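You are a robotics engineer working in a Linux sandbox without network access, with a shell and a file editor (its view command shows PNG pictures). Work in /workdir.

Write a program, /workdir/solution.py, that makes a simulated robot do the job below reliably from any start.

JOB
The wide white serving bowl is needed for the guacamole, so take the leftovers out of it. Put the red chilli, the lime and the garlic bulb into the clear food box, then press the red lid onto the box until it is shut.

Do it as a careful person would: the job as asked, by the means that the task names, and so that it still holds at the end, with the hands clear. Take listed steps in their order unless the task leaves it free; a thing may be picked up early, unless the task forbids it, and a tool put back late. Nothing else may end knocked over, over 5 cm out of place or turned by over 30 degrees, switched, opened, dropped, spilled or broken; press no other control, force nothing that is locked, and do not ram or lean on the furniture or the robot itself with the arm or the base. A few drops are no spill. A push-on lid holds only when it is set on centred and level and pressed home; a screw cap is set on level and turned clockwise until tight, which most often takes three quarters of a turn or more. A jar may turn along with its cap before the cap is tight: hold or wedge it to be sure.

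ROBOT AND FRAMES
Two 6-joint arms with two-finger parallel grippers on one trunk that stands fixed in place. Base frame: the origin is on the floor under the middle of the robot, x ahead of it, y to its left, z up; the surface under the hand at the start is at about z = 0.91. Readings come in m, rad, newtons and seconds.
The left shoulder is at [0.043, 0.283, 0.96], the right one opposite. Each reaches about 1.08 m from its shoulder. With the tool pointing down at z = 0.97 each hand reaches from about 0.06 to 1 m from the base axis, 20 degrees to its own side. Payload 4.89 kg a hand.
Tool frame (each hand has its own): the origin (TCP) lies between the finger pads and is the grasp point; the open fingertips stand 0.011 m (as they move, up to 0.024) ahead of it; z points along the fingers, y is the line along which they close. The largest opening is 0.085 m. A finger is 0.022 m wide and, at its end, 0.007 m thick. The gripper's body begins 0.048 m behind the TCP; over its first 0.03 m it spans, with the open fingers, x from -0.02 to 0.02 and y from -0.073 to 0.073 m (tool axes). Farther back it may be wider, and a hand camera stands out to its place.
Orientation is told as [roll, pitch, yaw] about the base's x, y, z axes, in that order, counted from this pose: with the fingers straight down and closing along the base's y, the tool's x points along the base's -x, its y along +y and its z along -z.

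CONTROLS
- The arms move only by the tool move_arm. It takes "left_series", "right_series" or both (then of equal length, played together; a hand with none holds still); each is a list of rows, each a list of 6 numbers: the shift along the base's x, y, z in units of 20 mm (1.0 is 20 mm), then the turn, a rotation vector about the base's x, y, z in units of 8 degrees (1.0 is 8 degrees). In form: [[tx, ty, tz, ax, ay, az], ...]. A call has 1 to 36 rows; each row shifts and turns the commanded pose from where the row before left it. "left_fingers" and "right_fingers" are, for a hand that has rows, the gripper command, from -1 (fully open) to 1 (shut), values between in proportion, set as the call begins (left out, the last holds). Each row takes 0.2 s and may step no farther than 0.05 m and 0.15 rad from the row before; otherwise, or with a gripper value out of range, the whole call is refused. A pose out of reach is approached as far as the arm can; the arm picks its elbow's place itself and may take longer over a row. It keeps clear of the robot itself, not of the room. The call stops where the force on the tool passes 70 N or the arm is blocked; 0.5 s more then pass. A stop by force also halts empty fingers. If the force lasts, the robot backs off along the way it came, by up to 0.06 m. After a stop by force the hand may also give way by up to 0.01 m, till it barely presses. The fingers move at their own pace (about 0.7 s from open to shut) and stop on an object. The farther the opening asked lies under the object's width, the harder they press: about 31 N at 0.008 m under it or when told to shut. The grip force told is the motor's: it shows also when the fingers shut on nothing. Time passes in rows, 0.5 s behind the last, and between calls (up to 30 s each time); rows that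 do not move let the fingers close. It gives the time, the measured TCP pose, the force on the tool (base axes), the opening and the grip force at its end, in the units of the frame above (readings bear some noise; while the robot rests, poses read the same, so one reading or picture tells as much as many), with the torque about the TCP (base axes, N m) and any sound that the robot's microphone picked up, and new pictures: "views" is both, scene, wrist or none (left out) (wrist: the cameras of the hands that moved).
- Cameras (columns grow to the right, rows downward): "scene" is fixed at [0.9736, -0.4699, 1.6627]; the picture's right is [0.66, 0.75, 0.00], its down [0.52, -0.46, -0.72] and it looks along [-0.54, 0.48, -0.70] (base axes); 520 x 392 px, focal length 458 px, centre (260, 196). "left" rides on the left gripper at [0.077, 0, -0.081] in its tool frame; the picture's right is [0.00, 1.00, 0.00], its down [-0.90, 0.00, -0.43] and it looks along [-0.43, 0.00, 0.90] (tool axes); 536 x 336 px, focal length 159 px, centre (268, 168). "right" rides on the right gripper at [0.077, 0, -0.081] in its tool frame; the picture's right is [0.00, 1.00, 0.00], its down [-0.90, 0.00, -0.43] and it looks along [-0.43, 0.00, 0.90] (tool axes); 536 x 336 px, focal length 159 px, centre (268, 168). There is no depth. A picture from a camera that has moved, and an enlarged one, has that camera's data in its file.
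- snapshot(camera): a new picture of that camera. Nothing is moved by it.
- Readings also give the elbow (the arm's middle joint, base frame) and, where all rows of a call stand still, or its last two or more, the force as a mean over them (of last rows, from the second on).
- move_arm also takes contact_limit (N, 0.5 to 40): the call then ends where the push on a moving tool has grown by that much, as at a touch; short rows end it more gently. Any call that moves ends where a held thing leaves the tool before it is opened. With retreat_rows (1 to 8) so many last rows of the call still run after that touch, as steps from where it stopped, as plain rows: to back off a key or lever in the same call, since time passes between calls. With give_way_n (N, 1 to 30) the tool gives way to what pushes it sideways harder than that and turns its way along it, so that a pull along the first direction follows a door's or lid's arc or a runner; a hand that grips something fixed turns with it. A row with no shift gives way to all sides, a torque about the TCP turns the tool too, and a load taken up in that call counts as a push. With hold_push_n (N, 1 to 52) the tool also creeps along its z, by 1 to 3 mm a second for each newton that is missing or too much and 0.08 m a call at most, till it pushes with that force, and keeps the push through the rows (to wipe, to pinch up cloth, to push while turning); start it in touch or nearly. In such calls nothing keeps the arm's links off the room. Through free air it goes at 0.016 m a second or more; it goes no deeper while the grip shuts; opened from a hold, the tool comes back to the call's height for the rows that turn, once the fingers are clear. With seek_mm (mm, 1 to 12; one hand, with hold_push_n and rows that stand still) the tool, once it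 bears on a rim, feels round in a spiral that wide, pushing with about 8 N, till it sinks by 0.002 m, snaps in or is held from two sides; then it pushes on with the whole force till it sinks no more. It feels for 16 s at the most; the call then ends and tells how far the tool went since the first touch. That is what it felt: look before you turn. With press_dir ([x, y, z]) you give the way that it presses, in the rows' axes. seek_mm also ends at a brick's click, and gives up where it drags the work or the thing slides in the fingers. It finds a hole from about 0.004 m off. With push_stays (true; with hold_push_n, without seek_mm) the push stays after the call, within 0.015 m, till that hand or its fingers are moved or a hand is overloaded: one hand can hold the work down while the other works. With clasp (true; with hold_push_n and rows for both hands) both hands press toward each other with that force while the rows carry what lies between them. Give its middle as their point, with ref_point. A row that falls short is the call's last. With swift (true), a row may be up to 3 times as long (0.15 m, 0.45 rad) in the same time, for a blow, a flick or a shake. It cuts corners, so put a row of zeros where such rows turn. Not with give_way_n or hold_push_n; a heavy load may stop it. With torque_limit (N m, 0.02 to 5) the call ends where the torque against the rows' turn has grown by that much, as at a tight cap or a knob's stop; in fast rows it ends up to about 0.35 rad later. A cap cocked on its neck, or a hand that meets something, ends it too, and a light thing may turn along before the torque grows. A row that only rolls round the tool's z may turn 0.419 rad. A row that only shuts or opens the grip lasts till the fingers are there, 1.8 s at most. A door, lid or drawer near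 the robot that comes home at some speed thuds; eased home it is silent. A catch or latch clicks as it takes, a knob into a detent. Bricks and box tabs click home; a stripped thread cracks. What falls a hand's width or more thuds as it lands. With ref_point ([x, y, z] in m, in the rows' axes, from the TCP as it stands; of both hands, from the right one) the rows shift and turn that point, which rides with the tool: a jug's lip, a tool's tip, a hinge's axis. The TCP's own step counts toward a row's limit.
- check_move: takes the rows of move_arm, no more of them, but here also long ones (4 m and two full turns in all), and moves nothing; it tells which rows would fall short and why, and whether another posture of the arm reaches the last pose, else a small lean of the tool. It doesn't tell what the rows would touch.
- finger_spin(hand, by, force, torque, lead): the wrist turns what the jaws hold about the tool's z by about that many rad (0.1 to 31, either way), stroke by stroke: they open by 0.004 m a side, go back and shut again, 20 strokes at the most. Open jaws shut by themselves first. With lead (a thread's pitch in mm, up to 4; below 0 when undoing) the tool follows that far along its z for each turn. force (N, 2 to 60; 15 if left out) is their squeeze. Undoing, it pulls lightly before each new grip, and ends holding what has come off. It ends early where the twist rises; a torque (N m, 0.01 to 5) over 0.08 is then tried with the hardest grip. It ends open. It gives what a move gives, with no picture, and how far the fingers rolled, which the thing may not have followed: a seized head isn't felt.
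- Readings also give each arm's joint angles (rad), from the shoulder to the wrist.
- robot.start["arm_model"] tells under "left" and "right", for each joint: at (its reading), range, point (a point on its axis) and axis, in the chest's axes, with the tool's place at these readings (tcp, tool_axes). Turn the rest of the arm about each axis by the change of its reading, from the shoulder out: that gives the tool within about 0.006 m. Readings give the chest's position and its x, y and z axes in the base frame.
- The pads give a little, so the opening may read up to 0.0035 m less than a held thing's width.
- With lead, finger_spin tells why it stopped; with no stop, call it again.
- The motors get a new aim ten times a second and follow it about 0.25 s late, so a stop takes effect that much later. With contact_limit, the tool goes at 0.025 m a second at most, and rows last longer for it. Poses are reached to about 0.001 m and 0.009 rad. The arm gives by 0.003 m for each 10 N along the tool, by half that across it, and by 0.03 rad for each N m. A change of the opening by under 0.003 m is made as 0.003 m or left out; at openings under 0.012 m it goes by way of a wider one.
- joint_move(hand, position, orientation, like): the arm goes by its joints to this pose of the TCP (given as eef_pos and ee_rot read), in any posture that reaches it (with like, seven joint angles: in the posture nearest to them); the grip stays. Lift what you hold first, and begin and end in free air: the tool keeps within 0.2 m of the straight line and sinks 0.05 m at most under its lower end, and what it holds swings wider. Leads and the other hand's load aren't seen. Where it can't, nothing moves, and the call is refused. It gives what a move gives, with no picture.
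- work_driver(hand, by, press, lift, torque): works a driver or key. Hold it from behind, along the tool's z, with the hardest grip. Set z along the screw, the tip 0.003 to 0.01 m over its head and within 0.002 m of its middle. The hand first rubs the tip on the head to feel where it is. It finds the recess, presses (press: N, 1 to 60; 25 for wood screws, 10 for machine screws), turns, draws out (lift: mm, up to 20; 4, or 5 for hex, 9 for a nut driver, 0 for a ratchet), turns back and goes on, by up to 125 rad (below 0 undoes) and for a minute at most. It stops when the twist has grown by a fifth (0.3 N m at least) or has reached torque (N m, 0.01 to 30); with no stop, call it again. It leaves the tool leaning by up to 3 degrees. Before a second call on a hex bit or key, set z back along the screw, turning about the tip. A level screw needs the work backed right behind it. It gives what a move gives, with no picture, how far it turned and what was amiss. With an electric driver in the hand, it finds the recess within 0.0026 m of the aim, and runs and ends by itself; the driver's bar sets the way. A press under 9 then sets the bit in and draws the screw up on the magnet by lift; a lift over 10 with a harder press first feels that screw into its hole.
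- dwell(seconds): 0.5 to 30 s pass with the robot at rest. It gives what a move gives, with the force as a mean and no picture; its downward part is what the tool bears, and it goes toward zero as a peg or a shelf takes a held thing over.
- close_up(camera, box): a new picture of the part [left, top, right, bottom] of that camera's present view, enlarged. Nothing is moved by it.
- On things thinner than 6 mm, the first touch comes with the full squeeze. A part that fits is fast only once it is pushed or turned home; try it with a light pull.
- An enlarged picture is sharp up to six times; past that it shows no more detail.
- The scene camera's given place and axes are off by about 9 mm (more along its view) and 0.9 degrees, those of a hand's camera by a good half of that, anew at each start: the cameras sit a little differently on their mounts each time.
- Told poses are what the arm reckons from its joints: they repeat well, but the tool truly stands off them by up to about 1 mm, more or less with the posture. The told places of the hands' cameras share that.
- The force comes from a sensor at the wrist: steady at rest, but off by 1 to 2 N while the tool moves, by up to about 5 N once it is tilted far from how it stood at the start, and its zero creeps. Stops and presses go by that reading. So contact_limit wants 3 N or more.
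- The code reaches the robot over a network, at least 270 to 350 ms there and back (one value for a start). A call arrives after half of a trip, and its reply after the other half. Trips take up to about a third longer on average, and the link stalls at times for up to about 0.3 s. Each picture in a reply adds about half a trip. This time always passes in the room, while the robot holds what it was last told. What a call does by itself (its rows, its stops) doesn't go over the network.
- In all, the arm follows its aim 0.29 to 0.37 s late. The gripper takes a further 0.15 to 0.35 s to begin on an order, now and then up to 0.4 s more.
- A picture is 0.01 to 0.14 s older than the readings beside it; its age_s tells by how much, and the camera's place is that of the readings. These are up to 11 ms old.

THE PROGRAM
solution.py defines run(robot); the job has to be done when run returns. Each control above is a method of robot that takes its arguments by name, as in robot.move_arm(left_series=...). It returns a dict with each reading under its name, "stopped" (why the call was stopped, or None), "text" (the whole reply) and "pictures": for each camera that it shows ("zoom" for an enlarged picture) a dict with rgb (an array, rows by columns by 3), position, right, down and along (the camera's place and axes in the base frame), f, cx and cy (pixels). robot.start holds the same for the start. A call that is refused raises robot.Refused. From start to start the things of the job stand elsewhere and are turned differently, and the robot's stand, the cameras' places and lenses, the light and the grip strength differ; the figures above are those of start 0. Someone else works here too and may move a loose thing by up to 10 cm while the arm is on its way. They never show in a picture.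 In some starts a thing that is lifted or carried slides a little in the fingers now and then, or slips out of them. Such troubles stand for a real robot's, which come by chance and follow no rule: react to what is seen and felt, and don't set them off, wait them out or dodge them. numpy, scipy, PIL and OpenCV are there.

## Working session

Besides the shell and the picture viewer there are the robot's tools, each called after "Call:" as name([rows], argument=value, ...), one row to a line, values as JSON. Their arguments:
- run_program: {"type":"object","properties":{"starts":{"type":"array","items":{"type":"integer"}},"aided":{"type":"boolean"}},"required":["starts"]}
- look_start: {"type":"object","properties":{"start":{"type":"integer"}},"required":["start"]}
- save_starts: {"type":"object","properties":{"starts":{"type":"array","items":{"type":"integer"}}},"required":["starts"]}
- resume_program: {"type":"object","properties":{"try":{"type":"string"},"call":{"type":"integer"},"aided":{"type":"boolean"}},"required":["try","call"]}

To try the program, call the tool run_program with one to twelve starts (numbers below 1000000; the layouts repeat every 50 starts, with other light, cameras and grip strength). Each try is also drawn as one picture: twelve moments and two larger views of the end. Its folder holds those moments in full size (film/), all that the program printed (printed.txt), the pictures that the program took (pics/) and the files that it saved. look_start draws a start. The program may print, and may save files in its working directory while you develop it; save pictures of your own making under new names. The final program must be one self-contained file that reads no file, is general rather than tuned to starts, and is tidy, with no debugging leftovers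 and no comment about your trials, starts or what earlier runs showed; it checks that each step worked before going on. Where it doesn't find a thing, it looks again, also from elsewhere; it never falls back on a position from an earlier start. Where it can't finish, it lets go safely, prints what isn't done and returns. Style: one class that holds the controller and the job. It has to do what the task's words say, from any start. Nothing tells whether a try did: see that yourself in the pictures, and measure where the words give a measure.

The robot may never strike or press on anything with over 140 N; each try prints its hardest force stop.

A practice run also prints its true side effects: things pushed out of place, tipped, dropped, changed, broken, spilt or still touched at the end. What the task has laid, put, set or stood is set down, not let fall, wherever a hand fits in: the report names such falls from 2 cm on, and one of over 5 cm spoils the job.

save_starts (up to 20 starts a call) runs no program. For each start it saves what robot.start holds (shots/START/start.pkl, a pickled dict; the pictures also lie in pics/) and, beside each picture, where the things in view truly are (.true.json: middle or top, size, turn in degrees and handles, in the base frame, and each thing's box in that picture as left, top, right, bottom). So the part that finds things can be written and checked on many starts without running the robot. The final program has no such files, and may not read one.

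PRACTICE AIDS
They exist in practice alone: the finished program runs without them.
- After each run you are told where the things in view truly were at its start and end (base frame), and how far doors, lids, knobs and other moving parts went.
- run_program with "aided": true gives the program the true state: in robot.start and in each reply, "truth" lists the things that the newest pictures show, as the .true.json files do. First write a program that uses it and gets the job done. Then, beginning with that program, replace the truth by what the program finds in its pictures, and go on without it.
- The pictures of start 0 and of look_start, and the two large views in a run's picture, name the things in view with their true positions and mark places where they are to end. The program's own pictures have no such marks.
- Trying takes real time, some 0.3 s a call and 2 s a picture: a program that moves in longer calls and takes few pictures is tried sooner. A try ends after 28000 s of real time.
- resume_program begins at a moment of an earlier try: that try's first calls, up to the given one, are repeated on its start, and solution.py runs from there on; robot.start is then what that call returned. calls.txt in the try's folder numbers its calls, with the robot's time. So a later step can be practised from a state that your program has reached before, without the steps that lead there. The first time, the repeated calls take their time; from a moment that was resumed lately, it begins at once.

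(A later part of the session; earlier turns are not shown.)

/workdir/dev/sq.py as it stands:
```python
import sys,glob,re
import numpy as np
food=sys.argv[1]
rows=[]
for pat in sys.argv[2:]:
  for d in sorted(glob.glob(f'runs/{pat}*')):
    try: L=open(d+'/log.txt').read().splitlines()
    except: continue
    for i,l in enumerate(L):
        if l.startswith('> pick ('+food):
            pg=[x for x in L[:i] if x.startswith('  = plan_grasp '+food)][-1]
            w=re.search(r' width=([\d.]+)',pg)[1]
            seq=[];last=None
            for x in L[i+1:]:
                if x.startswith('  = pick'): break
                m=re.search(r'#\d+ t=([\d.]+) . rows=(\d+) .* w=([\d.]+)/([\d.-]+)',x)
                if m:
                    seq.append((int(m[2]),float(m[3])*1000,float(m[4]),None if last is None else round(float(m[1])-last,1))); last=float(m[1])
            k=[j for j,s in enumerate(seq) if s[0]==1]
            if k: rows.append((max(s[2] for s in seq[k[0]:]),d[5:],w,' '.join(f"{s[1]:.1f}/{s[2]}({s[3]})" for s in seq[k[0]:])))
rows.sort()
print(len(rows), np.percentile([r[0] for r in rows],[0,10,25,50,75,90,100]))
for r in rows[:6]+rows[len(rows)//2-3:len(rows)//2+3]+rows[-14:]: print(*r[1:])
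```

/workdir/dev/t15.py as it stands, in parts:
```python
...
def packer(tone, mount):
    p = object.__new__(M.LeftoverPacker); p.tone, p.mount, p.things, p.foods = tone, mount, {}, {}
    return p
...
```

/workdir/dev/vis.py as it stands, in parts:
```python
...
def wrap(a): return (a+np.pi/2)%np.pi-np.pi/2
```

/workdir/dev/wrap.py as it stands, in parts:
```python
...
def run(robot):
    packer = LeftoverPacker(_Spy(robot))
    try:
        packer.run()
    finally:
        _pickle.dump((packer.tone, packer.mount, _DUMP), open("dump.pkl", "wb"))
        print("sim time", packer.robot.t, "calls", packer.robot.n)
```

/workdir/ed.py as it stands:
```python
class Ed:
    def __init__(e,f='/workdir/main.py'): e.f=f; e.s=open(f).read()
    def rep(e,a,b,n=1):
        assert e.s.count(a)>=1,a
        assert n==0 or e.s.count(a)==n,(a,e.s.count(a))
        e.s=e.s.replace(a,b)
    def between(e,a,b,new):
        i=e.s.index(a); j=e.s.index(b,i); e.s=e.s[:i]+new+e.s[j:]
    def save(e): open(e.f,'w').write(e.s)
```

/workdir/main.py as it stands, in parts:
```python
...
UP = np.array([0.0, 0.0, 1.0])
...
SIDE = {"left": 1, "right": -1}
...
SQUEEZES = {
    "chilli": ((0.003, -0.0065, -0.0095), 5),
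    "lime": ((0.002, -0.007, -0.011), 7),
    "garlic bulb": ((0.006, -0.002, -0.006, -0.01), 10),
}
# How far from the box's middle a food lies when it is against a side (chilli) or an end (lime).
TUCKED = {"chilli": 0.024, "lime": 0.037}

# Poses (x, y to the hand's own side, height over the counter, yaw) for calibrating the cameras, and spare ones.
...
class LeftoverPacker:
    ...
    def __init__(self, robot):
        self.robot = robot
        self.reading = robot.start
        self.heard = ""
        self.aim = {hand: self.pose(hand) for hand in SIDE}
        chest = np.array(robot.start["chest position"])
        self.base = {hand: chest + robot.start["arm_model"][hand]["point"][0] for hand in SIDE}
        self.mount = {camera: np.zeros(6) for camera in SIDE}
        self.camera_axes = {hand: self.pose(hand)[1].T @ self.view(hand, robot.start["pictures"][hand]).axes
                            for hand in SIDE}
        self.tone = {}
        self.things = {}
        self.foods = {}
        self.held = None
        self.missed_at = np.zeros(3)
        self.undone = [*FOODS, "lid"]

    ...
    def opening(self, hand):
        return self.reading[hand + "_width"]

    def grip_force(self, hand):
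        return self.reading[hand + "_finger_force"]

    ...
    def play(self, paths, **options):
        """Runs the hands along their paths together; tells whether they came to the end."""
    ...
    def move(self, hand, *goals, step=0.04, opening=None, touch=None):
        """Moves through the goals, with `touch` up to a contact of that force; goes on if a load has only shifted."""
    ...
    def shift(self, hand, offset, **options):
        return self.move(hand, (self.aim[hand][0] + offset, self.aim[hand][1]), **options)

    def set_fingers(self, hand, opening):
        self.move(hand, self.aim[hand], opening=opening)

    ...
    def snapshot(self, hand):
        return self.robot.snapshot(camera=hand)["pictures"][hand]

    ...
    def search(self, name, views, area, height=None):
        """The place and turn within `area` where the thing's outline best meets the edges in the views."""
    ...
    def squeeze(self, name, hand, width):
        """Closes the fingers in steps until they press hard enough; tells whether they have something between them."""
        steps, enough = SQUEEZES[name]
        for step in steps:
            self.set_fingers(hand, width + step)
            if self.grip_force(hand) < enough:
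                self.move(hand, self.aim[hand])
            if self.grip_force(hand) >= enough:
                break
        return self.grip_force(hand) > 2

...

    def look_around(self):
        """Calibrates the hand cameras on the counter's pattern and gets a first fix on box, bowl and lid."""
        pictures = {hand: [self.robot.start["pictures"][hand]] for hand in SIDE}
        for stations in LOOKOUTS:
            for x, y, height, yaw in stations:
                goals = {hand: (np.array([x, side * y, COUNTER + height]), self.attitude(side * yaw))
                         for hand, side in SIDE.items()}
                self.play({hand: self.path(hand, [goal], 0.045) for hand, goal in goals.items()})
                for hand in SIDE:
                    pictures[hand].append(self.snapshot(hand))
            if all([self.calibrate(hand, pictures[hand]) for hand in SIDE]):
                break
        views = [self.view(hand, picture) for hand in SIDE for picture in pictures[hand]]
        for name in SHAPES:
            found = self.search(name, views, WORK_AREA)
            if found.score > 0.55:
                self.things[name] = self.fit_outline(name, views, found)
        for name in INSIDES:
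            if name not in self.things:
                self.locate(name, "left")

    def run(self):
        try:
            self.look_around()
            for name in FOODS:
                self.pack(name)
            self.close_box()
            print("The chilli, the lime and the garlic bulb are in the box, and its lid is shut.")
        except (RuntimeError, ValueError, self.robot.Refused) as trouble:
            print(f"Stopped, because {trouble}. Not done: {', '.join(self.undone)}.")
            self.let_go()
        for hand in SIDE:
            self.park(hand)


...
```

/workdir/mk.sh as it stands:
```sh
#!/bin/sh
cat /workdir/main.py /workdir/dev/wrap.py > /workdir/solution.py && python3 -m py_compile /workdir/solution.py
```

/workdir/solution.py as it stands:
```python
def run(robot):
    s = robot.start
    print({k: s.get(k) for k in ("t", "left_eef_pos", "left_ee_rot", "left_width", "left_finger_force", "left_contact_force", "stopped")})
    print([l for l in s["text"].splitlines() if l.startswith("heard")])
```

```bash
cd /workdir && for r in $(ls runs | cut -d_ -f1 | sort -u); do d=$(ls -d runs/${r}_* | head -1); echo "$r $(ls -d runs/${r}_* | wc -l) $(grep -h -A1 -E '^(SQUEEZE|GRIP|GRASP_FORCE|FOOD_FORCE)' $d/solution.py | head -1 | cut -c1-150)"; done | awk '{k=$0; sub(/^[0-9]+ [0-9]+ /,"",k); if(k!=p) print; p=k}'; python3 dev/sq.py chilli 02 03 04 | head -30
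```

```text
015 1 GRIP_FORCE = {"chilli": 5.5, "lime": 8, "garlic bulb": 8}
022 1 
038 12 SQUEEZES = {"chilli": ((-0.002, -0.006), 3.5), "lime": (np.arange(0.004, -0.013, -0.004), 5), "garlic bulb": (np.arange(0.002, -0.015, -0.004), 10)}
039 1 
056 12 SQUEEZES = {"chilli": ((0.003, -0.0038, -0.007), 5), "lime": ((0.002, -0.0075, -0.011), 7), "garlic bulb": ((0.006, -0.002, -0.006, -0.01), 10)}
057 1 
060 12 SQUEEZES = {"chilli": ((0.003, -0.0065, -0.0095), 5), "lime": ((0.002, -0.007, -0.011), 7), "garlic bulb": ((0.006, -0.002, -0.006, -0.01), 10)}
074 12 SQUEEZES = {
077 1 
23 [ 3.5   4.32  5.    7.   11.1  14.7  32.  ]
038_start36 0.0170 16.7/3.5(1.7) 16.4/3.1(2.9)
038_start6 0.0170 16.6/4.2(3.0) 16.0/3.2(2.8)
038_start2 0.0170 16.8/4.3(1.5) 16.0/3.8(2.8)
021_start3 0.0170 19.5/0.1(1.4) 17.2/1.4(1.7) 20.0/0.1(1.7) 16.9/4.4(1.4) 16.4/3.9(2.6)
038_start21 0.0170 16.3/4.4(1.9) 16.0/2.3(2.7)
038_start7 0.0170 16.7/4.9(1.6) 16.1/2.6(2.9)
021_start21 0.0170 20.3/0.1(1.4) 16.8/0.0(1.7) 15.7/6.1(2.1) 15.7/6.1(2.8)
021_start5 0.0170 20.0/0.0(1.6) 16.8/0.0(1.7) 14.0/0.4(1.7) 12.8/6.7(2.1) 12.8/5.0(2.7)
038_start9 0.0170 16.7/6.7(1.6) 16.7/5.9(2.8)
038_start40 0.0170 16.7/1.8(2.7) 15.2/0.0(0.7) 13.6/7.0(1.8) 13.6/6.0(2.7)
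038_start13 0.0170 16.5/7.3(1.8) 18.3/0.1(3.3) 33.3/0.0(1.5) 33.3/0.0(1.2)
021_start4 0.0170 20.2/0.0(1.6) 17.3/0.0(1.8) 13.7/7.4(1.9) 13.7/7.6(2.8)
021_start5 0.0170 20.0/0.0(1.6) 16.8/0.0(1.7) 14.0/0.4(1.7) 12.8/6.7(2.1) 12.8/5.0(2.7)
038_start9 0.0170 16.7/6.7(1.6) 16.7/5.9(2.8)
038_start40 0.0170 16.7/1.8(2.7) 15.2/0.0(0.7) 13.6/7.0(1.8) 13.6/6.0(2.7)
038_start13 0.0170 16.5/7.3(1.8) 18.3/0.1(3.3) 33.3/0.0(1.5) 33.3/0.0(1.2)
021_start4 0.0170 20.2/0.0(1.6) 17.3/0.0(1.8) 13.7/7.4(1.9) 13.7/7.6(2.8)
021_start1 0.0170 19.7/0.1(1.5) 16.5/0.2(1.8) 15.7/8.0(1.7) 15.7/7.8(2.8)
021_start2 0.0170 19.6/0.1(1.5) 16.5/0.3(1.7) 15.7/7.8(1.5) 15.7/8.0(2.8)
021_start13 0.0170 20.4/0.1(1.5) 17.1/0.1(1.8) 15.9/10.0(1.7) 15.6/8.4(2.8)
038_start14 0.0170 16.7/3.4(1.5) 16.7/3.2(1.2) 15.9/12.0(1.9) 16.5/12.2(2.8)
021_start5 0.0170 20.4/0.0(1.7) 17.2/0.0(1.8) 13.6/0.2(1.7) 12.0/12.9(2.4) 10.0/0.0(1.7) 32.8/0.0(1.8) 32.8/0.1(1.7)
038_start15 0.0170 14.8/0.1(2.4) 14.8/0.7(1.1) 14.0/13.1(1.5) 13.7/11.7(2.7)
038_start13 0.0170 15.3/0.5(1.7) 15.3/0.1(1.2) 14.1/15.1(2.1) 14.1/14.4(2.7)
021_start1 0.0170 20.0/0.1(1.5) 17.1/0.1(1.8) 11.6/22.6(1.8) 13.6/0.1(2.8) 33.6/0.1(1.7) 33.6/0.0(1.2)
021_start9 0.0170 19.8/0.1(1.6) 17.5/1.7(1.8) 20.5/0.1(1.8) 22.8/0.0(2.5) 14.4/32.0(2.3) 14.8/2.9(1.0)
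```

```bash
cd /workdir && cat > solution.py <<'EOF'
import numpy as np
def run(robot):
    t = [robot.start["t"]]
    def ask(mm):
        r = robot.move_arm(left_series=[[0]*6], left_fingers=1 - 2 * mm / 85) if mm is not None else robot.move_arm(left_series=[[0]*6])
        dt = r["t"] - t[0]; t[0] = r["t"]
        return f"{r['left_width']*1000:.1f}/{r['left_finger_force']}({dt:.1f})"
    for mm in (16.5, 15.5, 14.5, 13.5, 12.5):
        out = []
        for k in range(4):
            out.append(ask(mm) + "," + ask(None).split("(")[0])
            ask(24); ask(20)
        print(mm, " ".join(out))
EOF
```

```text
(no output)
```

Call:
resume_program(try="076_start247", call=34)

```text
start 247: the program ran to its end; ended at 199 s after 80 calls; force stops 0; side effects: chilli broken; picture: runs/079_start247/film.png
truly, at the start (base frame, m): chilli middle [0.744, 0.204, 0.928], turned -108.0 degrees; food box middle [0.538, -0.003, 0.94], turned -94.0 degrees; lime middle [0.715, 0.227, 0.941], turned -34.0 degrees; garlic bulb middle [0.695, 0.183, 0.948], turned -41.0 degrees; serving bowl middle [0.74, 0.2, 0.96], turned -90.0 degrees; lid middle [0.598, -0.21, 0.918], turned -90.0 degrees
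truly, at the end (base frame, m): chilli middle [0.738, 0.204, 0.926], turned -110.0 degrees; food box middle [0.538, -0.003, 0.94], turned -94.0 degrees; lime middle [0.712, 0.226, 0.941], turned -57.0 degrees; garlic bulb middle [0.781, 0.224, 0.948], turned 148.0 degrees; serving bowl middle [0.74, 0.2, 0.96], turned -90.0 degrees; third worktop cupboard drawer middle [0.685, 0.11, 0.761], slid to 0.0 (shut 0.0, open 0.34); blue glass mixing bowl middle [1.107, 0.131, 0.964], turned -90.0 degrees; potato masher middle [0.76, 0.57, 0.94], turned -90.0 degrees; lid middle [0.598, -0.21, 0.918], turned -90.0 degrees
truly, parts that move: third worktop cupboard drawer slides from 0 (shut) to 340 (open) mm: 0 at the start, 0 to 0 on the way, 0 at the end
16.5 17.2/1.4(1.7),17.2/1.8 17.2/1.1(1.7),17.2/1.1 16.8/1.9(1.7),16.8/2.1 17.2/1.3(1.7),17.2/0.7
15.5 15.5/0.1(2.2),15.5/0.0 15.5/0.0(1.3),15.5/0.1 15.5/6.7(1.5),15.5/6.5 16.0/3.2(1.5),16.0/2.7
14.5 11.5/41.2(2.3),14.5/0.1 14.5/0.0(1.3),14.5/0.0 14.5/0.0(1.3),14.5/0.1 14.5/0.0(1.3),14.5/0.0
13.5 13.2/0.0(1.3),13.2/0.1 13.2/0.0(1.5),13.2/0.1 13.2/0.1(1.3),13.2/0.2 13.2/0.1(1.3),13.2/0.1
12.5 12.4/1.4(1.5),12.4/0.6 12.8/0.6(1.5),12.8/0.7 12.8/0.1(1.3),12.8/0.0 12.8/0.1(1.5),12.8/0.1
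```

```bash
cd /workdir && cat > solution.py <<'EOF'
def run(robot):
    print(robot.start["text"][:1500])
    r = robot.snapshot(camera="left")
    print([x for x in r.get("truth") or [] if x["name"] == "chilli"])
    print([k for k in r])
EOF
python3 - <<'EOF'
from PIL import Image
import glob
ims=[Image.open(f'/workdir/runs/076_start247/pics/{n}_zoom.png').convert('RGB') for n in ('039','053')]
M=Image.new('RGB',(sum(i.width for i in ims),ims[0].height))
x=0
for i in ims: M.paste(i,(x,0)); x+=i.width
M.save('/workdir/dev/c247.png')
EOF
```

```text
(no output)
```

Call:
resume_program(try="076_start247", call=35, aided=true)

```text
start 247: the program ran to its end; ended at 88 s after 1 calls; force stops 0; side effects: chilli broken; chilli is still touched; picture: runs/080_start247/film.png
truly, at the start (base frame, m): chilli middle [0.744, 0.204, 0.928], turned -108.0 degrees; food box middle [0.538, -0.003, 0.94], turned -94.0 degrees; lime middle [0.715, 0.227, 0.941], turned -34.0 degrees; garlic bulb middle [0.695, 0.183, 0.948], turned -41.0 degrees; serving bowl middle [0.74, 0.2, 0.96], turned -90.0 degrees; lid middle [0.598, -0.21, 0.918], turned -90.0 degrees
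truly, at the end (base frame, m): chilli middle [0.738, 0.2, 0.931], turned -114.0 degrees; food box middle [0.538, -0.003, 0.94], turned -94.0 degrees; lime middle [0.714, 0.226, 0.942], turned -33.0 degrees; garlic bulb middle [0.782, 0.224, 0.948], turned 147.0 degrees; serving bowl middle [0.74, 0.2, 0.96], turned -90.0 degrees; third worktop cupboard drawer middle [0.685, 0.11, 0.761], slid to 0.0 (shut 0.0, open 0.34); blue glass mixing bowl middle [1.107, 0.131, 0.964], turned -90.0 degrees; potato masher middle [0.76, 0.57, 0.94], turned -90.0 degrees; lid middle [0.598, -0.21, 0.918], turned -90.0 degrees
truly, parts that move: third worktop cupboard drawer slides from 0 (shut) to 340 (open) mm: 0 at the start, 0 to 0 on the way, 0 at the end
t: 87.6
left_eef_pos: [0.728, 0.1756, 0.9441]
left_ee_rot: [-0.003, 0.002, 1.14]
left_contact_force: [1.7, -0.9, 0.3]
left_mean force: [1.09, -0.47, 0.41]
left_wrist_torque: [-0.05, -0.16, -0.22]
left_width: 0.0141
left_finger_force: 18.5
left_joint angles: [0.161, 0.569, 0.0, 1.347, 1.918, 1.567, 1.299]
left_elbow: [0.2851, 0.3769, 1.318]
right_eef_pos: [0.4196, -0.5607, 1.1899]
right_ee_rot: [0.002, 0.002, -0.003]
right_contact_force: [0.0, 0.4, -0.3]
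right_mean force: [0.06, 0.3, -0.24]
right_wrist_torque: [-0.06, 0.01, -0.02]
right_width: 0.0853
right_finger_force: 0.1
right_joint angles: [-0.728, -0.295, 0.0, 1.698, 1.4, 1.571, -0.724]
right_elbow: [-0.0281, -0.3329, 1.3669]
left joints allow a turn about the tool's z of: [4.363, -1.745]
chest position: [-0.0, 0.0001, 0.9598]
chest axes: [[1.0, 0.0, -0.0001], [0.0, 1.0, 0.0], [0.0001, 0.0, 1.0]]
[{'name': 'chilli', 'centre': [0.739, 0.2, 0.931], 'size': [0.123, 0.018, 0.02], 'yaw': -114.0, 'tilt': 11, 'foot_top_z': [0.919, 0.944]}]
['stopped', 'text', 'taken', 'truth', 'pictures']
```

View /workdir/dev/c247.png

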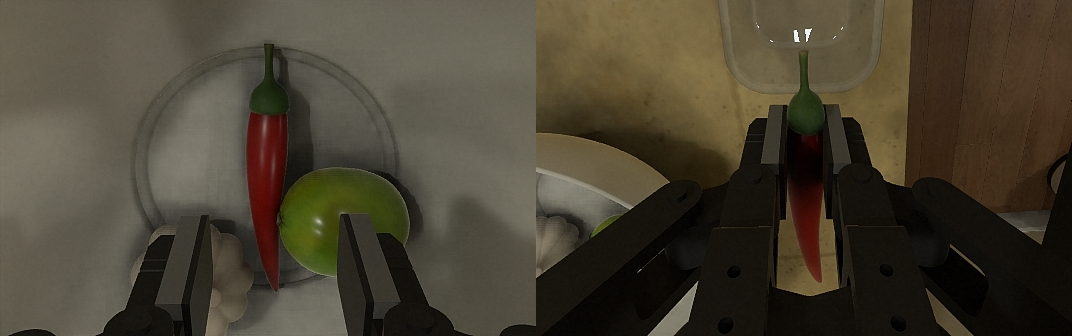

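```bash
cd /workdir && cat > solution.py <<'EOF'
import numpy as np
def run(robot):
    sign = [1]
    def ask(mm, rows=0):
        sign[0] *= -1
        series = [[0, 0, 0.002 * sign[0] * (-1) ** k, 0, 0, 0] for k in range(rows)] or [[0] * 6]
        r = robot.move_arm(left_series=series, left_fingers=1 - 2 * mm / 85) if mm is not None else robot.move_arm(left_series=series)
        return f"{r['left_width']*1000:.1f}/{r['left_finger_force']:.0f}"
    for rows in (1, 2, 3, 4):
        out = []
        for k in range(9):
            out.append(ask(10.5, rows) + "," + ask(None, 1))
            ask(26); ask(20)
        print(rows, " ".join(out))
EOF
```

```text
(no output)
```

Call:
resume_program(try="076_start247", call=34)

```text
start 247: the program ran to its end; ended at 300 s after 144 calls; force stops 0; side effects: chilli broken; picture: runs/081_start247/film.png
truly, at the start (base frame, m): chilli middle [0.744, 0.204, 0.928], turned -108.0 degrees; food box middle [0.538, -0.003, 0.94], turned -94.0 degrees; lime middle [0.715, 0.227, 0.941], turned -34.0 degrees; garlic bulb middle [0.695, 0.183, 0.948], turned -41.0 degrees; serving bowl middle [0.74, 0.2, 0.96], turned -90.0 degrees; lid middle [0.598, -0.21, 0.918], turned -90.0 degrees
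truly, at the end (base frame, m): chilli middle [0.736, 0.204, 0.926], turned -107.0 degrees; food box middle [0.538, -0.003, 0.94], turned -94.0 degrees; lime middle [0.714, 0.226, 0.941], turned -34.0 degrees; garlic bulb middle [0.781, 0.224, 0.948], turned 149.0 degrees; serving bowl middle [0.74, 0.2, 0.96], turned -90.0 degrees; third worktop cupboard drawer middle [0.685, 0.11, 0.761], slid to 0.0 (shut 0.0, open 0.34); blue glass mixing bowl middle [1.107, 0.131, 0.964], turned -90.0 degrees; potato masher middle [0.76, 0.57, 0.94], turned -90.0 degrees; lid middle [0.598, -0.21, 0.918], turned -90.0 degrees
truly, parts that move: third worktop cupboard drawer slides from 0 (shut) to 340 (open) mm: 0 at the start, 0 to 0 on the way, 0 at the end
1 14.1/18,14.1/19 13.7/16,13.7/16 14.1/17,14.1/17 14.5/22,14.5/22 14.5/20,14.5/19 14.5/18,14.5/18 14.1/21,14.1/21 14.1/19,14.1/19 14.1/20,14.1/19
2 14.1/20,14.1/19 14.5/20,14.5/20 14.5/19,14.1/19 14.1/20,14.1/19 14.5/19,14.5/19 14.1/19,14.1/20 14.1/20,14.1/19 14.1/19,14.1/19 14.5/19,14.5/20
3 14.1/20,14.1/19 14.1/20,14.1/20 14.1/19,14.1/20 14.5/19,14.5/20 14.1/20,14.1/19 14.5/19,14.5/20 14.1/20,14.1/20 14.1/19,14.1/20 14.5/17,14.5/18
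4 14.1/20,14.1/19 14.1/20,14.1/20 14.5/18,14.5/17 14.1/19,14.1/19 14.5/20,14.5/20 14.1/17,14.1/18 14.1/19,14.1/20 14.1/18,14.1/17 14.1/19,14.1/20
```

```bash
cd /workdir && cat > dev/sqtest.py <<'EOF'
import numpy as np
def run(robot):
    def ask(mm):
        r = robot.move_arm(left_series=[[0] * 6], left_fingers=1 - 2 * mm / 85)
        return f"{r['left_width']*1000:.1f}/{r['left_finger_force']:.0f}"
    out = []
    for k in range(COUNT):
        out.append(ask(ASK))
        ask(20)
    print(ASK, " ".join(out))
EOF
(echo "ASK, COUNT = 11.5, 30"; cat dev/sqtest.py) > solution.py
```

```text
(no output)
```

Call:
resume_program(try="076_start247", call=34)

```text
start 247: the program ran to its end; ended at 187 s after 60 calls; force stops 0; side effects: none; picture: runs/082_start247/film.png
truly, at the start (base frame, m): chilli middle [0.744, 0.204, 0.928], turned -108.0 degrees; food box middle [0.538, -0.003, 0.94], turned -94.0 degrees; lime middle [0.715, 0.227, 0.941], turned -34.0 degrees; garlic bulb middle [0.695, 0.183, 0.948], turned -41.0 degrees; serving bowl middle [0.74, 0.2, 0.96], turned -90.0 degrees; lid middle [0.598, -0.21, 0.918], turned -90.0 degrees
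truly, at the end (base frame, m): chilli middle [0.735, 0.202, 0.926], turned -108.0 degrees; food box middle [0.538, -0.003, 0.94], turned -94.0 degrees; lime middle [0.712, 0.226, 0.942], turned -38.0 degrees; garlic bulb middle [0.781, 0.224, 0.948], turned 148.0 degrees; serving bowl middle [0.74, 0.2, 0.96], turned -90.0 degrees; third worktop cupboard drawer middle [0.685, 0.11, 0.761], slid to 0.0 (shut 0.0, open 0.34); blue glass mixing bowl middle [1.107, 0.131, 0.964], turned -90.0 degrees; potato masher middle [0.76, 0.57, 0.94], turned -90.0 degrees; lid middle [0.598, -0.21, 0.918], turned -90.0 degrees
truly, parts that move: third worktop cupboard drawer slides from 0 (shut) to 340 (open) mm: 0 at the start, 0 to 0 on the way, 0 at the end
11.5 15.1/20 15.1/20 14.1/15 13.7/11 14.5/13 14.7/17 14.7/17 14.7/17 14.7/17 14.7/18 14.7/18 14.7/16 14.7/17 14.7/16 14.7/16 14.7/16 14.5/17 14.7/16 14.5/16 14.7/16 14.7/17 14.7/17 14.7/17 14.5/17 14.5/17 14.7/18 14.7/16 14.7/17 14.5/19 14.5/20
```

```bash
cd /workdir && cat > dev/sq2.py <<'EOF'
import sys,glob,re
import numpy as np
rows=[]
for pat in sys.argv[1:]:
  for d in sorted(glob.glob(f'runs/{pat}*')):
    try: L=open(d+'/log.txt').read().splitlines()
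    except: continue
    S=[float(m[2]) for x in L for m in [re.search(r' l rows.* w=([\d.]+)/([\d.-]+)',x)] if m and float(m[1])<0.002]
    for i,l in enumerate(L):
        if l.startswith('> pick (chilli'):
            seq=[]
            for x in L[i+1:]:
                if x.startswith('  = pick') or x.startswith('> '): break
                m=re.search(r'#\d+ t=([\d.]+) . rows=(\d+) .* w=([\d.]+)/([\d.-]+)',x)
                if m: seq.append((int(m[2]),float(m[3])*1000,float(m[4])))
            k=[j for j,s in enumerate(seq) if s[0]==1]
            if len(k)>=3:
                later=[float(m[1])*1000 for x in L[i+1:i+60] for m in [re.search(r' w=([\d.]+)/([\d.-]+)',x)] if m and float(m[2])>2 and float(m[1])<0.02]
                rows.append((seq[k[2]][1],seq[k[2]][2],np.median(S) if S else np.nan,min(later) if later else np.nan,len(k)))
R=np.array(rows); np.set_printoptions(precision=1,suppress=True,linewidth=150)
q=[0,2,5,10,25,50,75,90,95,100]
print(len(R)); print('w',np.percentile(R[:,0],q)); print('min w later',np.nanpercentile(R[:,3],q)); print('S',np.nanpercentile(R[:,2],q)); print('k',np.percentile(R[:,1]/(R[:,0]-10.5),q))
print('steps',np.unique(R[:,4],return_counts=True))
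for lo,hi in ((0,26),(26,31),(31,36),(36,60)):
    m=(R[:,2]>=lo)&(R[:,2]<hi); print(lo,hi,m.sum(),'k',np.median(R[m,1]/(R[m,0]-10.5)).round(2),'F',np.percentile(R[m,1],[0,50,100]),'w',np.percentile(R[m,0],[0,50,100]))
EOF
python3 dev/sq2.py 06 070 071 072 073 074; python3 dev/sq.py lime 06 07 | (head -1; tail -3);  python3 dev/sq.py garlic 06 07 | (head -1)
```

```text
128
w [12.4 12.8 13.1 13.3 14.  15.2 16.  16.3 16.4 16.8]
min w later [ 0.  12.6 12.8 13.2 13.6 14.4 15.3 15.9 16.  16.4]
S [12.4 16.1 16.8 17.  20.  25.8 30.4 32.3 34.6 36.3]
k [1.8 1.9 2.  2.1 2.6 3.4 4.1 4.8 5.  6.3]
steps (array([3.]), array([128]))
0 26 57 k 2.62 F [ 5.7 12.6 19.4] w [12.4 15.6 16.8]
26 31 31 k 3.84 F [ 7.9 18.2 21.5] w [12.8 15.2 16.3]
31 36 21 k 4.58 F [ 6.6 19.7 23. ] w [12.8 14.7 16. ]
36 60 2 k 4.53 F [21.8 22.4 22.9] w [15.2 15.4 15.7]
149 [ 7.7   9.78 11.2  13.1  14.9  17.14 23.9 ]
274 [ 5.    12.53  14.925 19.3   23.175 26.4   39.6  ]
```

```bash
cd /workdir && python3 - <<'EOF'
import glob,re,numpy as np
out={}
for d in sorted(glob.glob('runs/0[5-7]*')):
    try: L=open(d+'/log.txt').read()
    except: continue
    S=[float(m[1]) for m in re.findall(r' l rows.* w=([\d.-]+)/([\d.-]+)',L) if float(m[0])<0.002]
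    if S: out[int(d.split('start')[1])]=(round(np.median(S)),round(max(S)))
print(sorted(out.items(),key=lambda x:-x[1][0])[:14]); print(sorted(out.items(),key=lambda x:x[1][0])[:8])
EOF
cat > solution.py <<'EOF'
import numpy as np
def run(robot):
    rng = np.random.default_rng(1)
    yaw = robot.start["left_ee_rot"][2]
    along, side = np.array([np.cos(yaw), np.sin(yaw), 0]), np.array([-np.sin(yaw), np.cos(yaw), 0])
    at = np.zeros(3)
    def ask(mm, shift=np.zeros(3), rows=1):
        r = robot.move_arm(left_series=[[*(shift / 0.02 / rows).tolist(), 0, 0, 0]] * rows, left_fingers=1 - 2 * mm / 85)
        return r["left_width"] * 1000, r["left_finger_force"]
    out = []
    for k in range(40):
        w, f = ask(11.8); s = f"{w:.1f}/{f:.0f}"
        if f < 5:
            w, f = ask(11.8); s += f",{w:.1f}/{f:.0f}"
        if f < 5:
            w, f = ask(8.6); s += f">{w:.1f}/{f:.0f}"
        out.append(s)
        ask(11.8 if ">" not in s else 8.6, np.array([0, 0, 0.008]) - at * 0.5, 2); at *= 0.5
        ask(31)
        new = side * rng.uniform(-0.002, 0.002) + along * rng.uniform(-0.003, 0.008)
        ask(31, new - at - np.array([0, 0, 0.008]), 2); at = new
        ask(20)
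    print(" ".join(out))
EOF
```

```text
[(31, (36, 36)), (141, (36, 36)), (4, (35, 36)), (107, (35, 35)), (156, (35, 36)), (15, (34, 34)), (125, (34, 35)), (35, (33, 33)), (37, (33, 34)), (167, (33, 33)), (30, (32, 32)), (106, (32, 32)), (116, (32, 33)), (122, (32, 32))]
[(126, (12, 12)), (22, (16, 16)), (28, (16, 16)), (159, (16, 16)), (164, (16, 16)), (17, (17, 17)), (32, (17, 17)), (33, (17, 17))]
```

Call:
resume_program(try="076_start247", call=34)

```text
start 247: the program ran to its end; ended at 407 s after 221 calls; force stops 0; side effects: chilli broken; picture: runs/083_start247/film.png
truly, at the start (base frame, m): chilli middle [0.744, 0.204, 0.928], turned -108.0 degrees; food box middle [0.538, -0.003, 0.94], turned -94.0 degrees; lime middle [0.715, 0.227, 0.941], turned -34.0 degrees; garlic bulb middle [0.695, 0.183, 0.948], turned -41.0 degrees; serving bowl middle [0.74, 0.2, 0.96], turned -90.0 degrees; lid middle [0.598, -0.21, 0.918], turned -90.0 degrees
truly, at the end (base frame, m): chilli middle [0.724, 0.17, 0.93], turned -114.0 degrees; food box middle [0.538, -0.003, 0.94], turned -94.0 degrees; lime middle [0.715, 0.228, 0.941], turned -39.0 degrees; garlic bulb middle [0.781, 0.224, 0.948], turned 151.0 degrees; serving bowl middle [0.74, 0.2, 0.96], turned -90.0 degrees; third worktop cupboard drawer middle [0.685, 0.11, 0.761], slid to 0.0 (shut 0.0, open 0.34); blue glass mixing bowl middle [1.107, 0.131, 0.964], turned -90.0 degrees; potato masher middle [0.76, 0.57, 0.94], turned -90.0 degrees; lid middle [0.598, -0.21, 0.918], turned -90.0 degrees
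truly, parts that move: third worktop cupboard drawer slides from 0 (shut) to 340 (open) mm: 0 at the start, 0 to 0 on the way, 0 at the end
15.1/16 14.7/16 13.7/10 14.1/10 14.1/12 14.1/12 14.1/9 14.1/10 14.5/13 14.1/7 14.5/11 13.7/8 13.2/21 14.7/14 14.1/6 14.7/16 14.7/13 14.5/12 14.1/9 14.5/13 14.5/11 14.1/12 14.1/13 14.1/10 13.7/8 13.2/4,13.2/5>12.4/19 13.2/7 13.7/5 14.1/7 18.9/1,12.4/0>11.5/16 12.4/2,12.4/3>12.0/18 13.7/4,13.7/5 12.0/9 12.8/2,12.8/1>12.0/17 12.4/2,12.4/2>11.5/17 11.5/1,11.5/0>11.1/13 12.4/0,12.4/1>11.5/17 12.0/1,12.0/2>11.5/14 12.8/3,12.8/3>12.0/19 11.5/0,11.5/0>10.7/16
```

```bash
cd /workdir && python3 - <<'EOF'
from ed import Ed
e=Ed()
e.rep('''    "garlic bulb": ((0.006, -0.002, -0.006, -0.01), 10),
}
''','''    "garlic bulb": ((0.006, -0.002, -0.006, -0.01), 10),
}
# Forces with which a gripper shuts, and the share of a squeeze that is asked of it so that it crushes nothing.
SQUEEZE_SHARE = ([32, 40], [1, 0.84])
''')
e.rep('''        self.tone = {}
''','''        self.strength = {}
        self.tone = {}
''')
e.rep('''        steps, enough = SQUEEZES[name]
        for step in steps:
            self.set_fingers(hand, width + step)
''','''        steps, enough = SQUEEZES[name]
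        share = np.interp(self.strength[hand], *SQUEEZE_SHARE)
        for step in steps:
            self.set_fingers(hand, width + max(step, share * step))
''')
e.rep('''    def look_around(self):
''','''    def try_grippers(self):
        """Shuts the empty fingers to learn how strong they are, and opens them again."""
        still = {hand: [self.aim[hand]] * 2 for hand in SIDE}
        self.play(still, left_fingers=1, right_fingers=1)
        self.strength = {hand: self.grip_force(hand) for hand in SIDE}
        self.play(still, left_fingers=-1, right_fingers=-1)

    def look_around(self):
''')
e.rep('''            self.look_around()
            for name''','''            self.try_grippers()
            self.look_around()
            for name''')
e.save()
s=open('dev/wrap.py').read()
s=s.replace('print("sim time", packer.robot.t, "calls", packer.robot.n)','print("strength", packer.strength)')
open('dev/wrap.py','w').write(s)
EOF
./mk.sh; cp main.py main_084.py
```

```text
(no output)
```

Call:
run_program(starts=[247,141,31,126], aided=true)

```text
start 247: the program ran to its end; ended at 305 s after 137 calls; force stops 0; side effects: none; picture: runs/084_start247/film.png
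truly, at the start (base frame, m): chilli middle [0.744, 0.204, 0.928], turned -108.0 degrees; food box middle [0.538, -0.003, 0.94], turned -94.0 degrees; lime middle [0.715, 0.227, 0.941], turned -34.0 degrees; garlic bulb middle [0.695, 0.183, 0.948], turned -41.0 degrees; serving bowl middle [0.74, 0.2, 0.96], turned -90.0 degrees; lid middle [0.598, -0.21, 0.918], turned -90.0 degrees
truly, at the end (base frame, m): chilli middle [0.562, -0.007, 0.922], turned -91.0 degrees; food box middle [0.538, -0.006, 0.94], turned -95.0 degrees; lime middle [0.529, -0.034, 0.937], turned -163.0 degrees; garlic bulb middle [0.535, 0.029, 0.943], turned 1.0 degrees; potato masher middle [0.76, 0.57, 0.94], turned -90.0 degrees
truly, parts that move: third worktop cupboard drawer slides from 0 (shut) to 340 (open) mm: 0 at the start, 0 to 0 on the way, 0 at the end; fourth worktop cupboard drawer slides from 0 (shut) to 340 (open) mm: 0 at the start, 0 to 0 on the way, 0 at the end
The chilli, the lime and the garlic bulb are in the box, and its lid is shut.
strength {'left': 30.1, 'right': 33.3}

start 141: the program ran to its end; ended at 339 s after 157 calls; force stops 0; side effects: none; picture: runs/084_start141/film.png
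truly, at the start (base frame, m): chilli middle [0.694, 0.154, 0.928], turned -108.0 degrees; food box middle [0.484, -0.071, 0.94], turned -35.0 degrees; lime middle [0.665, 0.177, 0.941], turned -34.0 degrees; garlic bulb middle [0.645, 0.133, 0.948], turned -41.0 degrees; lid middle [0.588, -0.26, 0.918], turned -90.0 degrees; serving bowl middle [0.69, 0.15, 0.96], turned -90.0 degrees
truly, at the end (base frame, m): chilli middle [0.47, -0.089, 0.923], turned 150.0 degrees; food box middle [0.48, -0.069, 0.94], turned -35.0 degrees; lime middle [0.459, -0.046, 0.938], turned 45.0 degrees; garlic bulb middle [0.507, -0.079, 0.94], turned -132.0 degrees; potato masher middle [0.71, 0.52, 0.94], turned -90.0 degrees
The lid slipped out of the fingers.
The lid slipped out of the fingers.
The chilli, the lime and the garlic bulb are in the box, and its lid is shut.
strength {'left': 36.5, 'right': 36.7}

start 31: the program ran to its end; ended at 322 s after 144 calls; force stops 0; side effects: none; picture: runs/084_start31/film.png
truly, at the start (base frame, m): chilli middle [0.744, 0.204, 0.928], turned -108.0 degrees; food box middle [0.709, -0.062, 0.94], turned -40.0 degrees; lime middle [0.715, 0.227, 0.941], turned -34.0 degrees; garlic bulb middle [0.695, 0.183, 0.948], turned -41.0 degrees; lid middle [0.521, -0.21, 0.918], turned -90.0 degrees; serving bowl middle [0.74, 0.2, 0.96], turned -90.0 degrees
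truly, at the end (base frame, m): chilli middle [0.731, -0.049, 0.921], turned -34.0 degrees; food box middle [0.717, -0.068, 0.94], turned -40.0 degrees; lime middle [0.734, -0.09, 0.937], turned 46.0 degrees; garlic bulb middle [0.694, -0.057, 0.94], turned 16.0 degrees; potato masher middle [0.76, 0.57, 0.94], turned -90.0 degrees
truly, parts that move: third worktop cupboard drawer slides from 0 (shut) to 340 (open) mm: 0 at the start, 0 to 0 on the way, 0 at the end; fourth worktop cupboard drawer slides from 0 (shut) to 340 (open) mm: 0 at the start, 0 to 0 on the way, 0 at the end
The chilli, the lime and the garlic bulb are in the box, and its lid is shut.
strength {'left': 35.7, 'right': 36.8}

start 126: the program ran to its end; ended at 330 s after 144 calls; force stops 0; side effects: none; picture: runs/084_start126/film.png
truly, at the start (base frame, m): chilli middle [0.694, 0.204, 0.928], turned -108.0 degrees; food box middle [0.661, -0.046, 0.94], turned 65.0 degrees; lime middle [0.665, 0.227, 0.941], turned -34.0 degrees; garlic bulb middle [0.645, 0.183, 0.948], turned -41.0 degrees; lid middle [0.63, -0.305, 0.918], turned -90.0 degrees; serving bowl middle [0.69, 0.2, 0.96], turned -90.0 degrees; black phone middle [0.828, -0.254, 0.914], turned -85.0 degrees
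truly, at the end (base frame, m): chilli middle [0.677, -0.057, 0.922], turned -105.0 degrees; food box middle [0.655, -0.052, 0.94], turned 67.0 degrees; lime middle [0.64, -0.07, 0.937], turned -29.0 degrees; garlic bulb middle [0.661, -0.018, 0.941], turned -39.0 degrees; potato masher middle [0.71, 0.57, 0.94], turned -90.0 degrees
The chilli, the lime and the garlic bulb are in the box, and its lid is shut.
strength {'left': 16.4, 'right': 18.8}
```

```bash
cd /workdir && cat > dev/sqseq.py <<'EOF'
def run(robot):
    out = []
    for mm in SEQ:
        r = robot.move_arm(left_series=[[0] * 6], left_fingers=1 - 2 * mm / 85)
        if mm < 20: out.append(f"{mm}:{r['left_width']*1000:.1f}/{r['left_finger_force']:.0f} T{r['left_wrist_torque']}")
    print(" ".join(out))
EOF
(echo "SEQ = [11.5,20,11.5,20,11.5,20,11.5,20,10.5,20,9.5,20,8.5]"; cat dev/sqseq.py) > solution.py
```

```text
(no output)
```

Call:
resume_program(try="076_start247", call=34)

```text
start 247: the program ran to its end; ended at 108 s after 13 calls; force stops 0; side effects: chilli broken; chilli is still touched; picture: runs/085_start247/film.png
truly, at the start (base frame, m): chilli middle [0.744, 0.204, 0.928], turned -108.0 degrees; food box middle [0.538, -0.003, 0.94], turned -94.0 degrees; lime middle [0.715, 0.227, 0.941], turned -34.0 degrees; garlic bulb middle [0.695, 0.183, 0.948], turned -41.0 degrees; serving bowl middle [0.74, 0.2, 0.96], turned -90.0 degrees; lid middle [0.598, -0.21, 0.918], turned -90.0 degrees
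truly, at the end (base frame, m): chilli middle [0.736, 0.201, 0.926], turned -108.0 degrees; food box middle [0.538, -0.003, 0.94], turned -94.0 degrees; lime middle [0.712, 0.226, 0.942], turned -37.0 degrees; garlic bulb middle [0.781, 0.224, 0.948], turned 148.0 degrees; serving bowl middle [0.74, 0.2, 0.96], turned -90.0 degrees; third worktop cupboard drawer middle [0.685, 0.11, 0.761], slid to 0.0 (shut 0.0, open 0.34); blue glass mixing bowl middle [1.107, 0.131, 0.964], turned -90.0 degrees; potato masher middle [0.76, 0.57, 0.94], turned -90.0 degrees; lid middle [0.598, -0.21, 0.918], turned -90.0 degrees
truly, parts that move: third worktop cupboard drawer slides from 0 (shut) to 340 (open) mm: 0 at the start, 0 to 0 on the way, 0 at the end
11.5:15.1/20 T[-0.02, -0.06, -0.16] 11.5:15.1/20 T[-0.04, -0.08, -0.09] 11.5:14.1/15 T[-0.06, 0.0, -0.01] 11.5:13.7/11 T[-0.06, -0.02, 0.0] 10.5:14.5/18 T[-0.07, -0.02, 0.0] 9.5:13.7/22 T[-0.05, -0.03, 0.0] 8.5:13.2/23 T[-0.06, -0.02, 0.0]
```

```bash
cd /workdir && cp main_075.py main.py && cat > dev/sqloop.py <<'EOF'


class Trial(LeftoverPacker):
    def squeeze(self, name, hand, width):
        if name != "chilli":
            return super().squeeze(name, hand, width)
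        rng, (home, axes), out = np.random.default_rng(1), self.aim[hand], []
        for k in range(CYCLES):
            s = ""
            self.set_fingers(hand, 0.020)
            for mm in ASKS:
                self.set_fingers(hand, mm / 1000)
                if self.grip_force(hand) < 5:
                    self.move(hand, self.aim[hand])
                s += ">" * bool(s) + f"{self.opening(hand) * 1000:.1f}/{self.grip_force(hand):.0f}"
                if self.grip_force(hand) >= 5:
                    break
            out.append(s)
            self.shift(hand, 0.006 * UP)
            self.set_fingers(hand, 0.028)
            self.move(hand, (home + axes @ (rng.uniform(-0.002, 0.002), rng.uniform(-0.002, 0.002), 0), axes))
        open("cycles.txt", "w").write(" ".join(out))
        self.shift(hand, 0.1 * UP)
        raise StopIteration
def run(robot):
    try:
        Trial(robot).run()
    except StopIteration:
        pass
EOF
(cat main.py; echo; echo "ASKS, CYCLES = (11.4, 8.3), 20"; cat dev/sqloop.py) > solution.py
```

```text
(no output)
```

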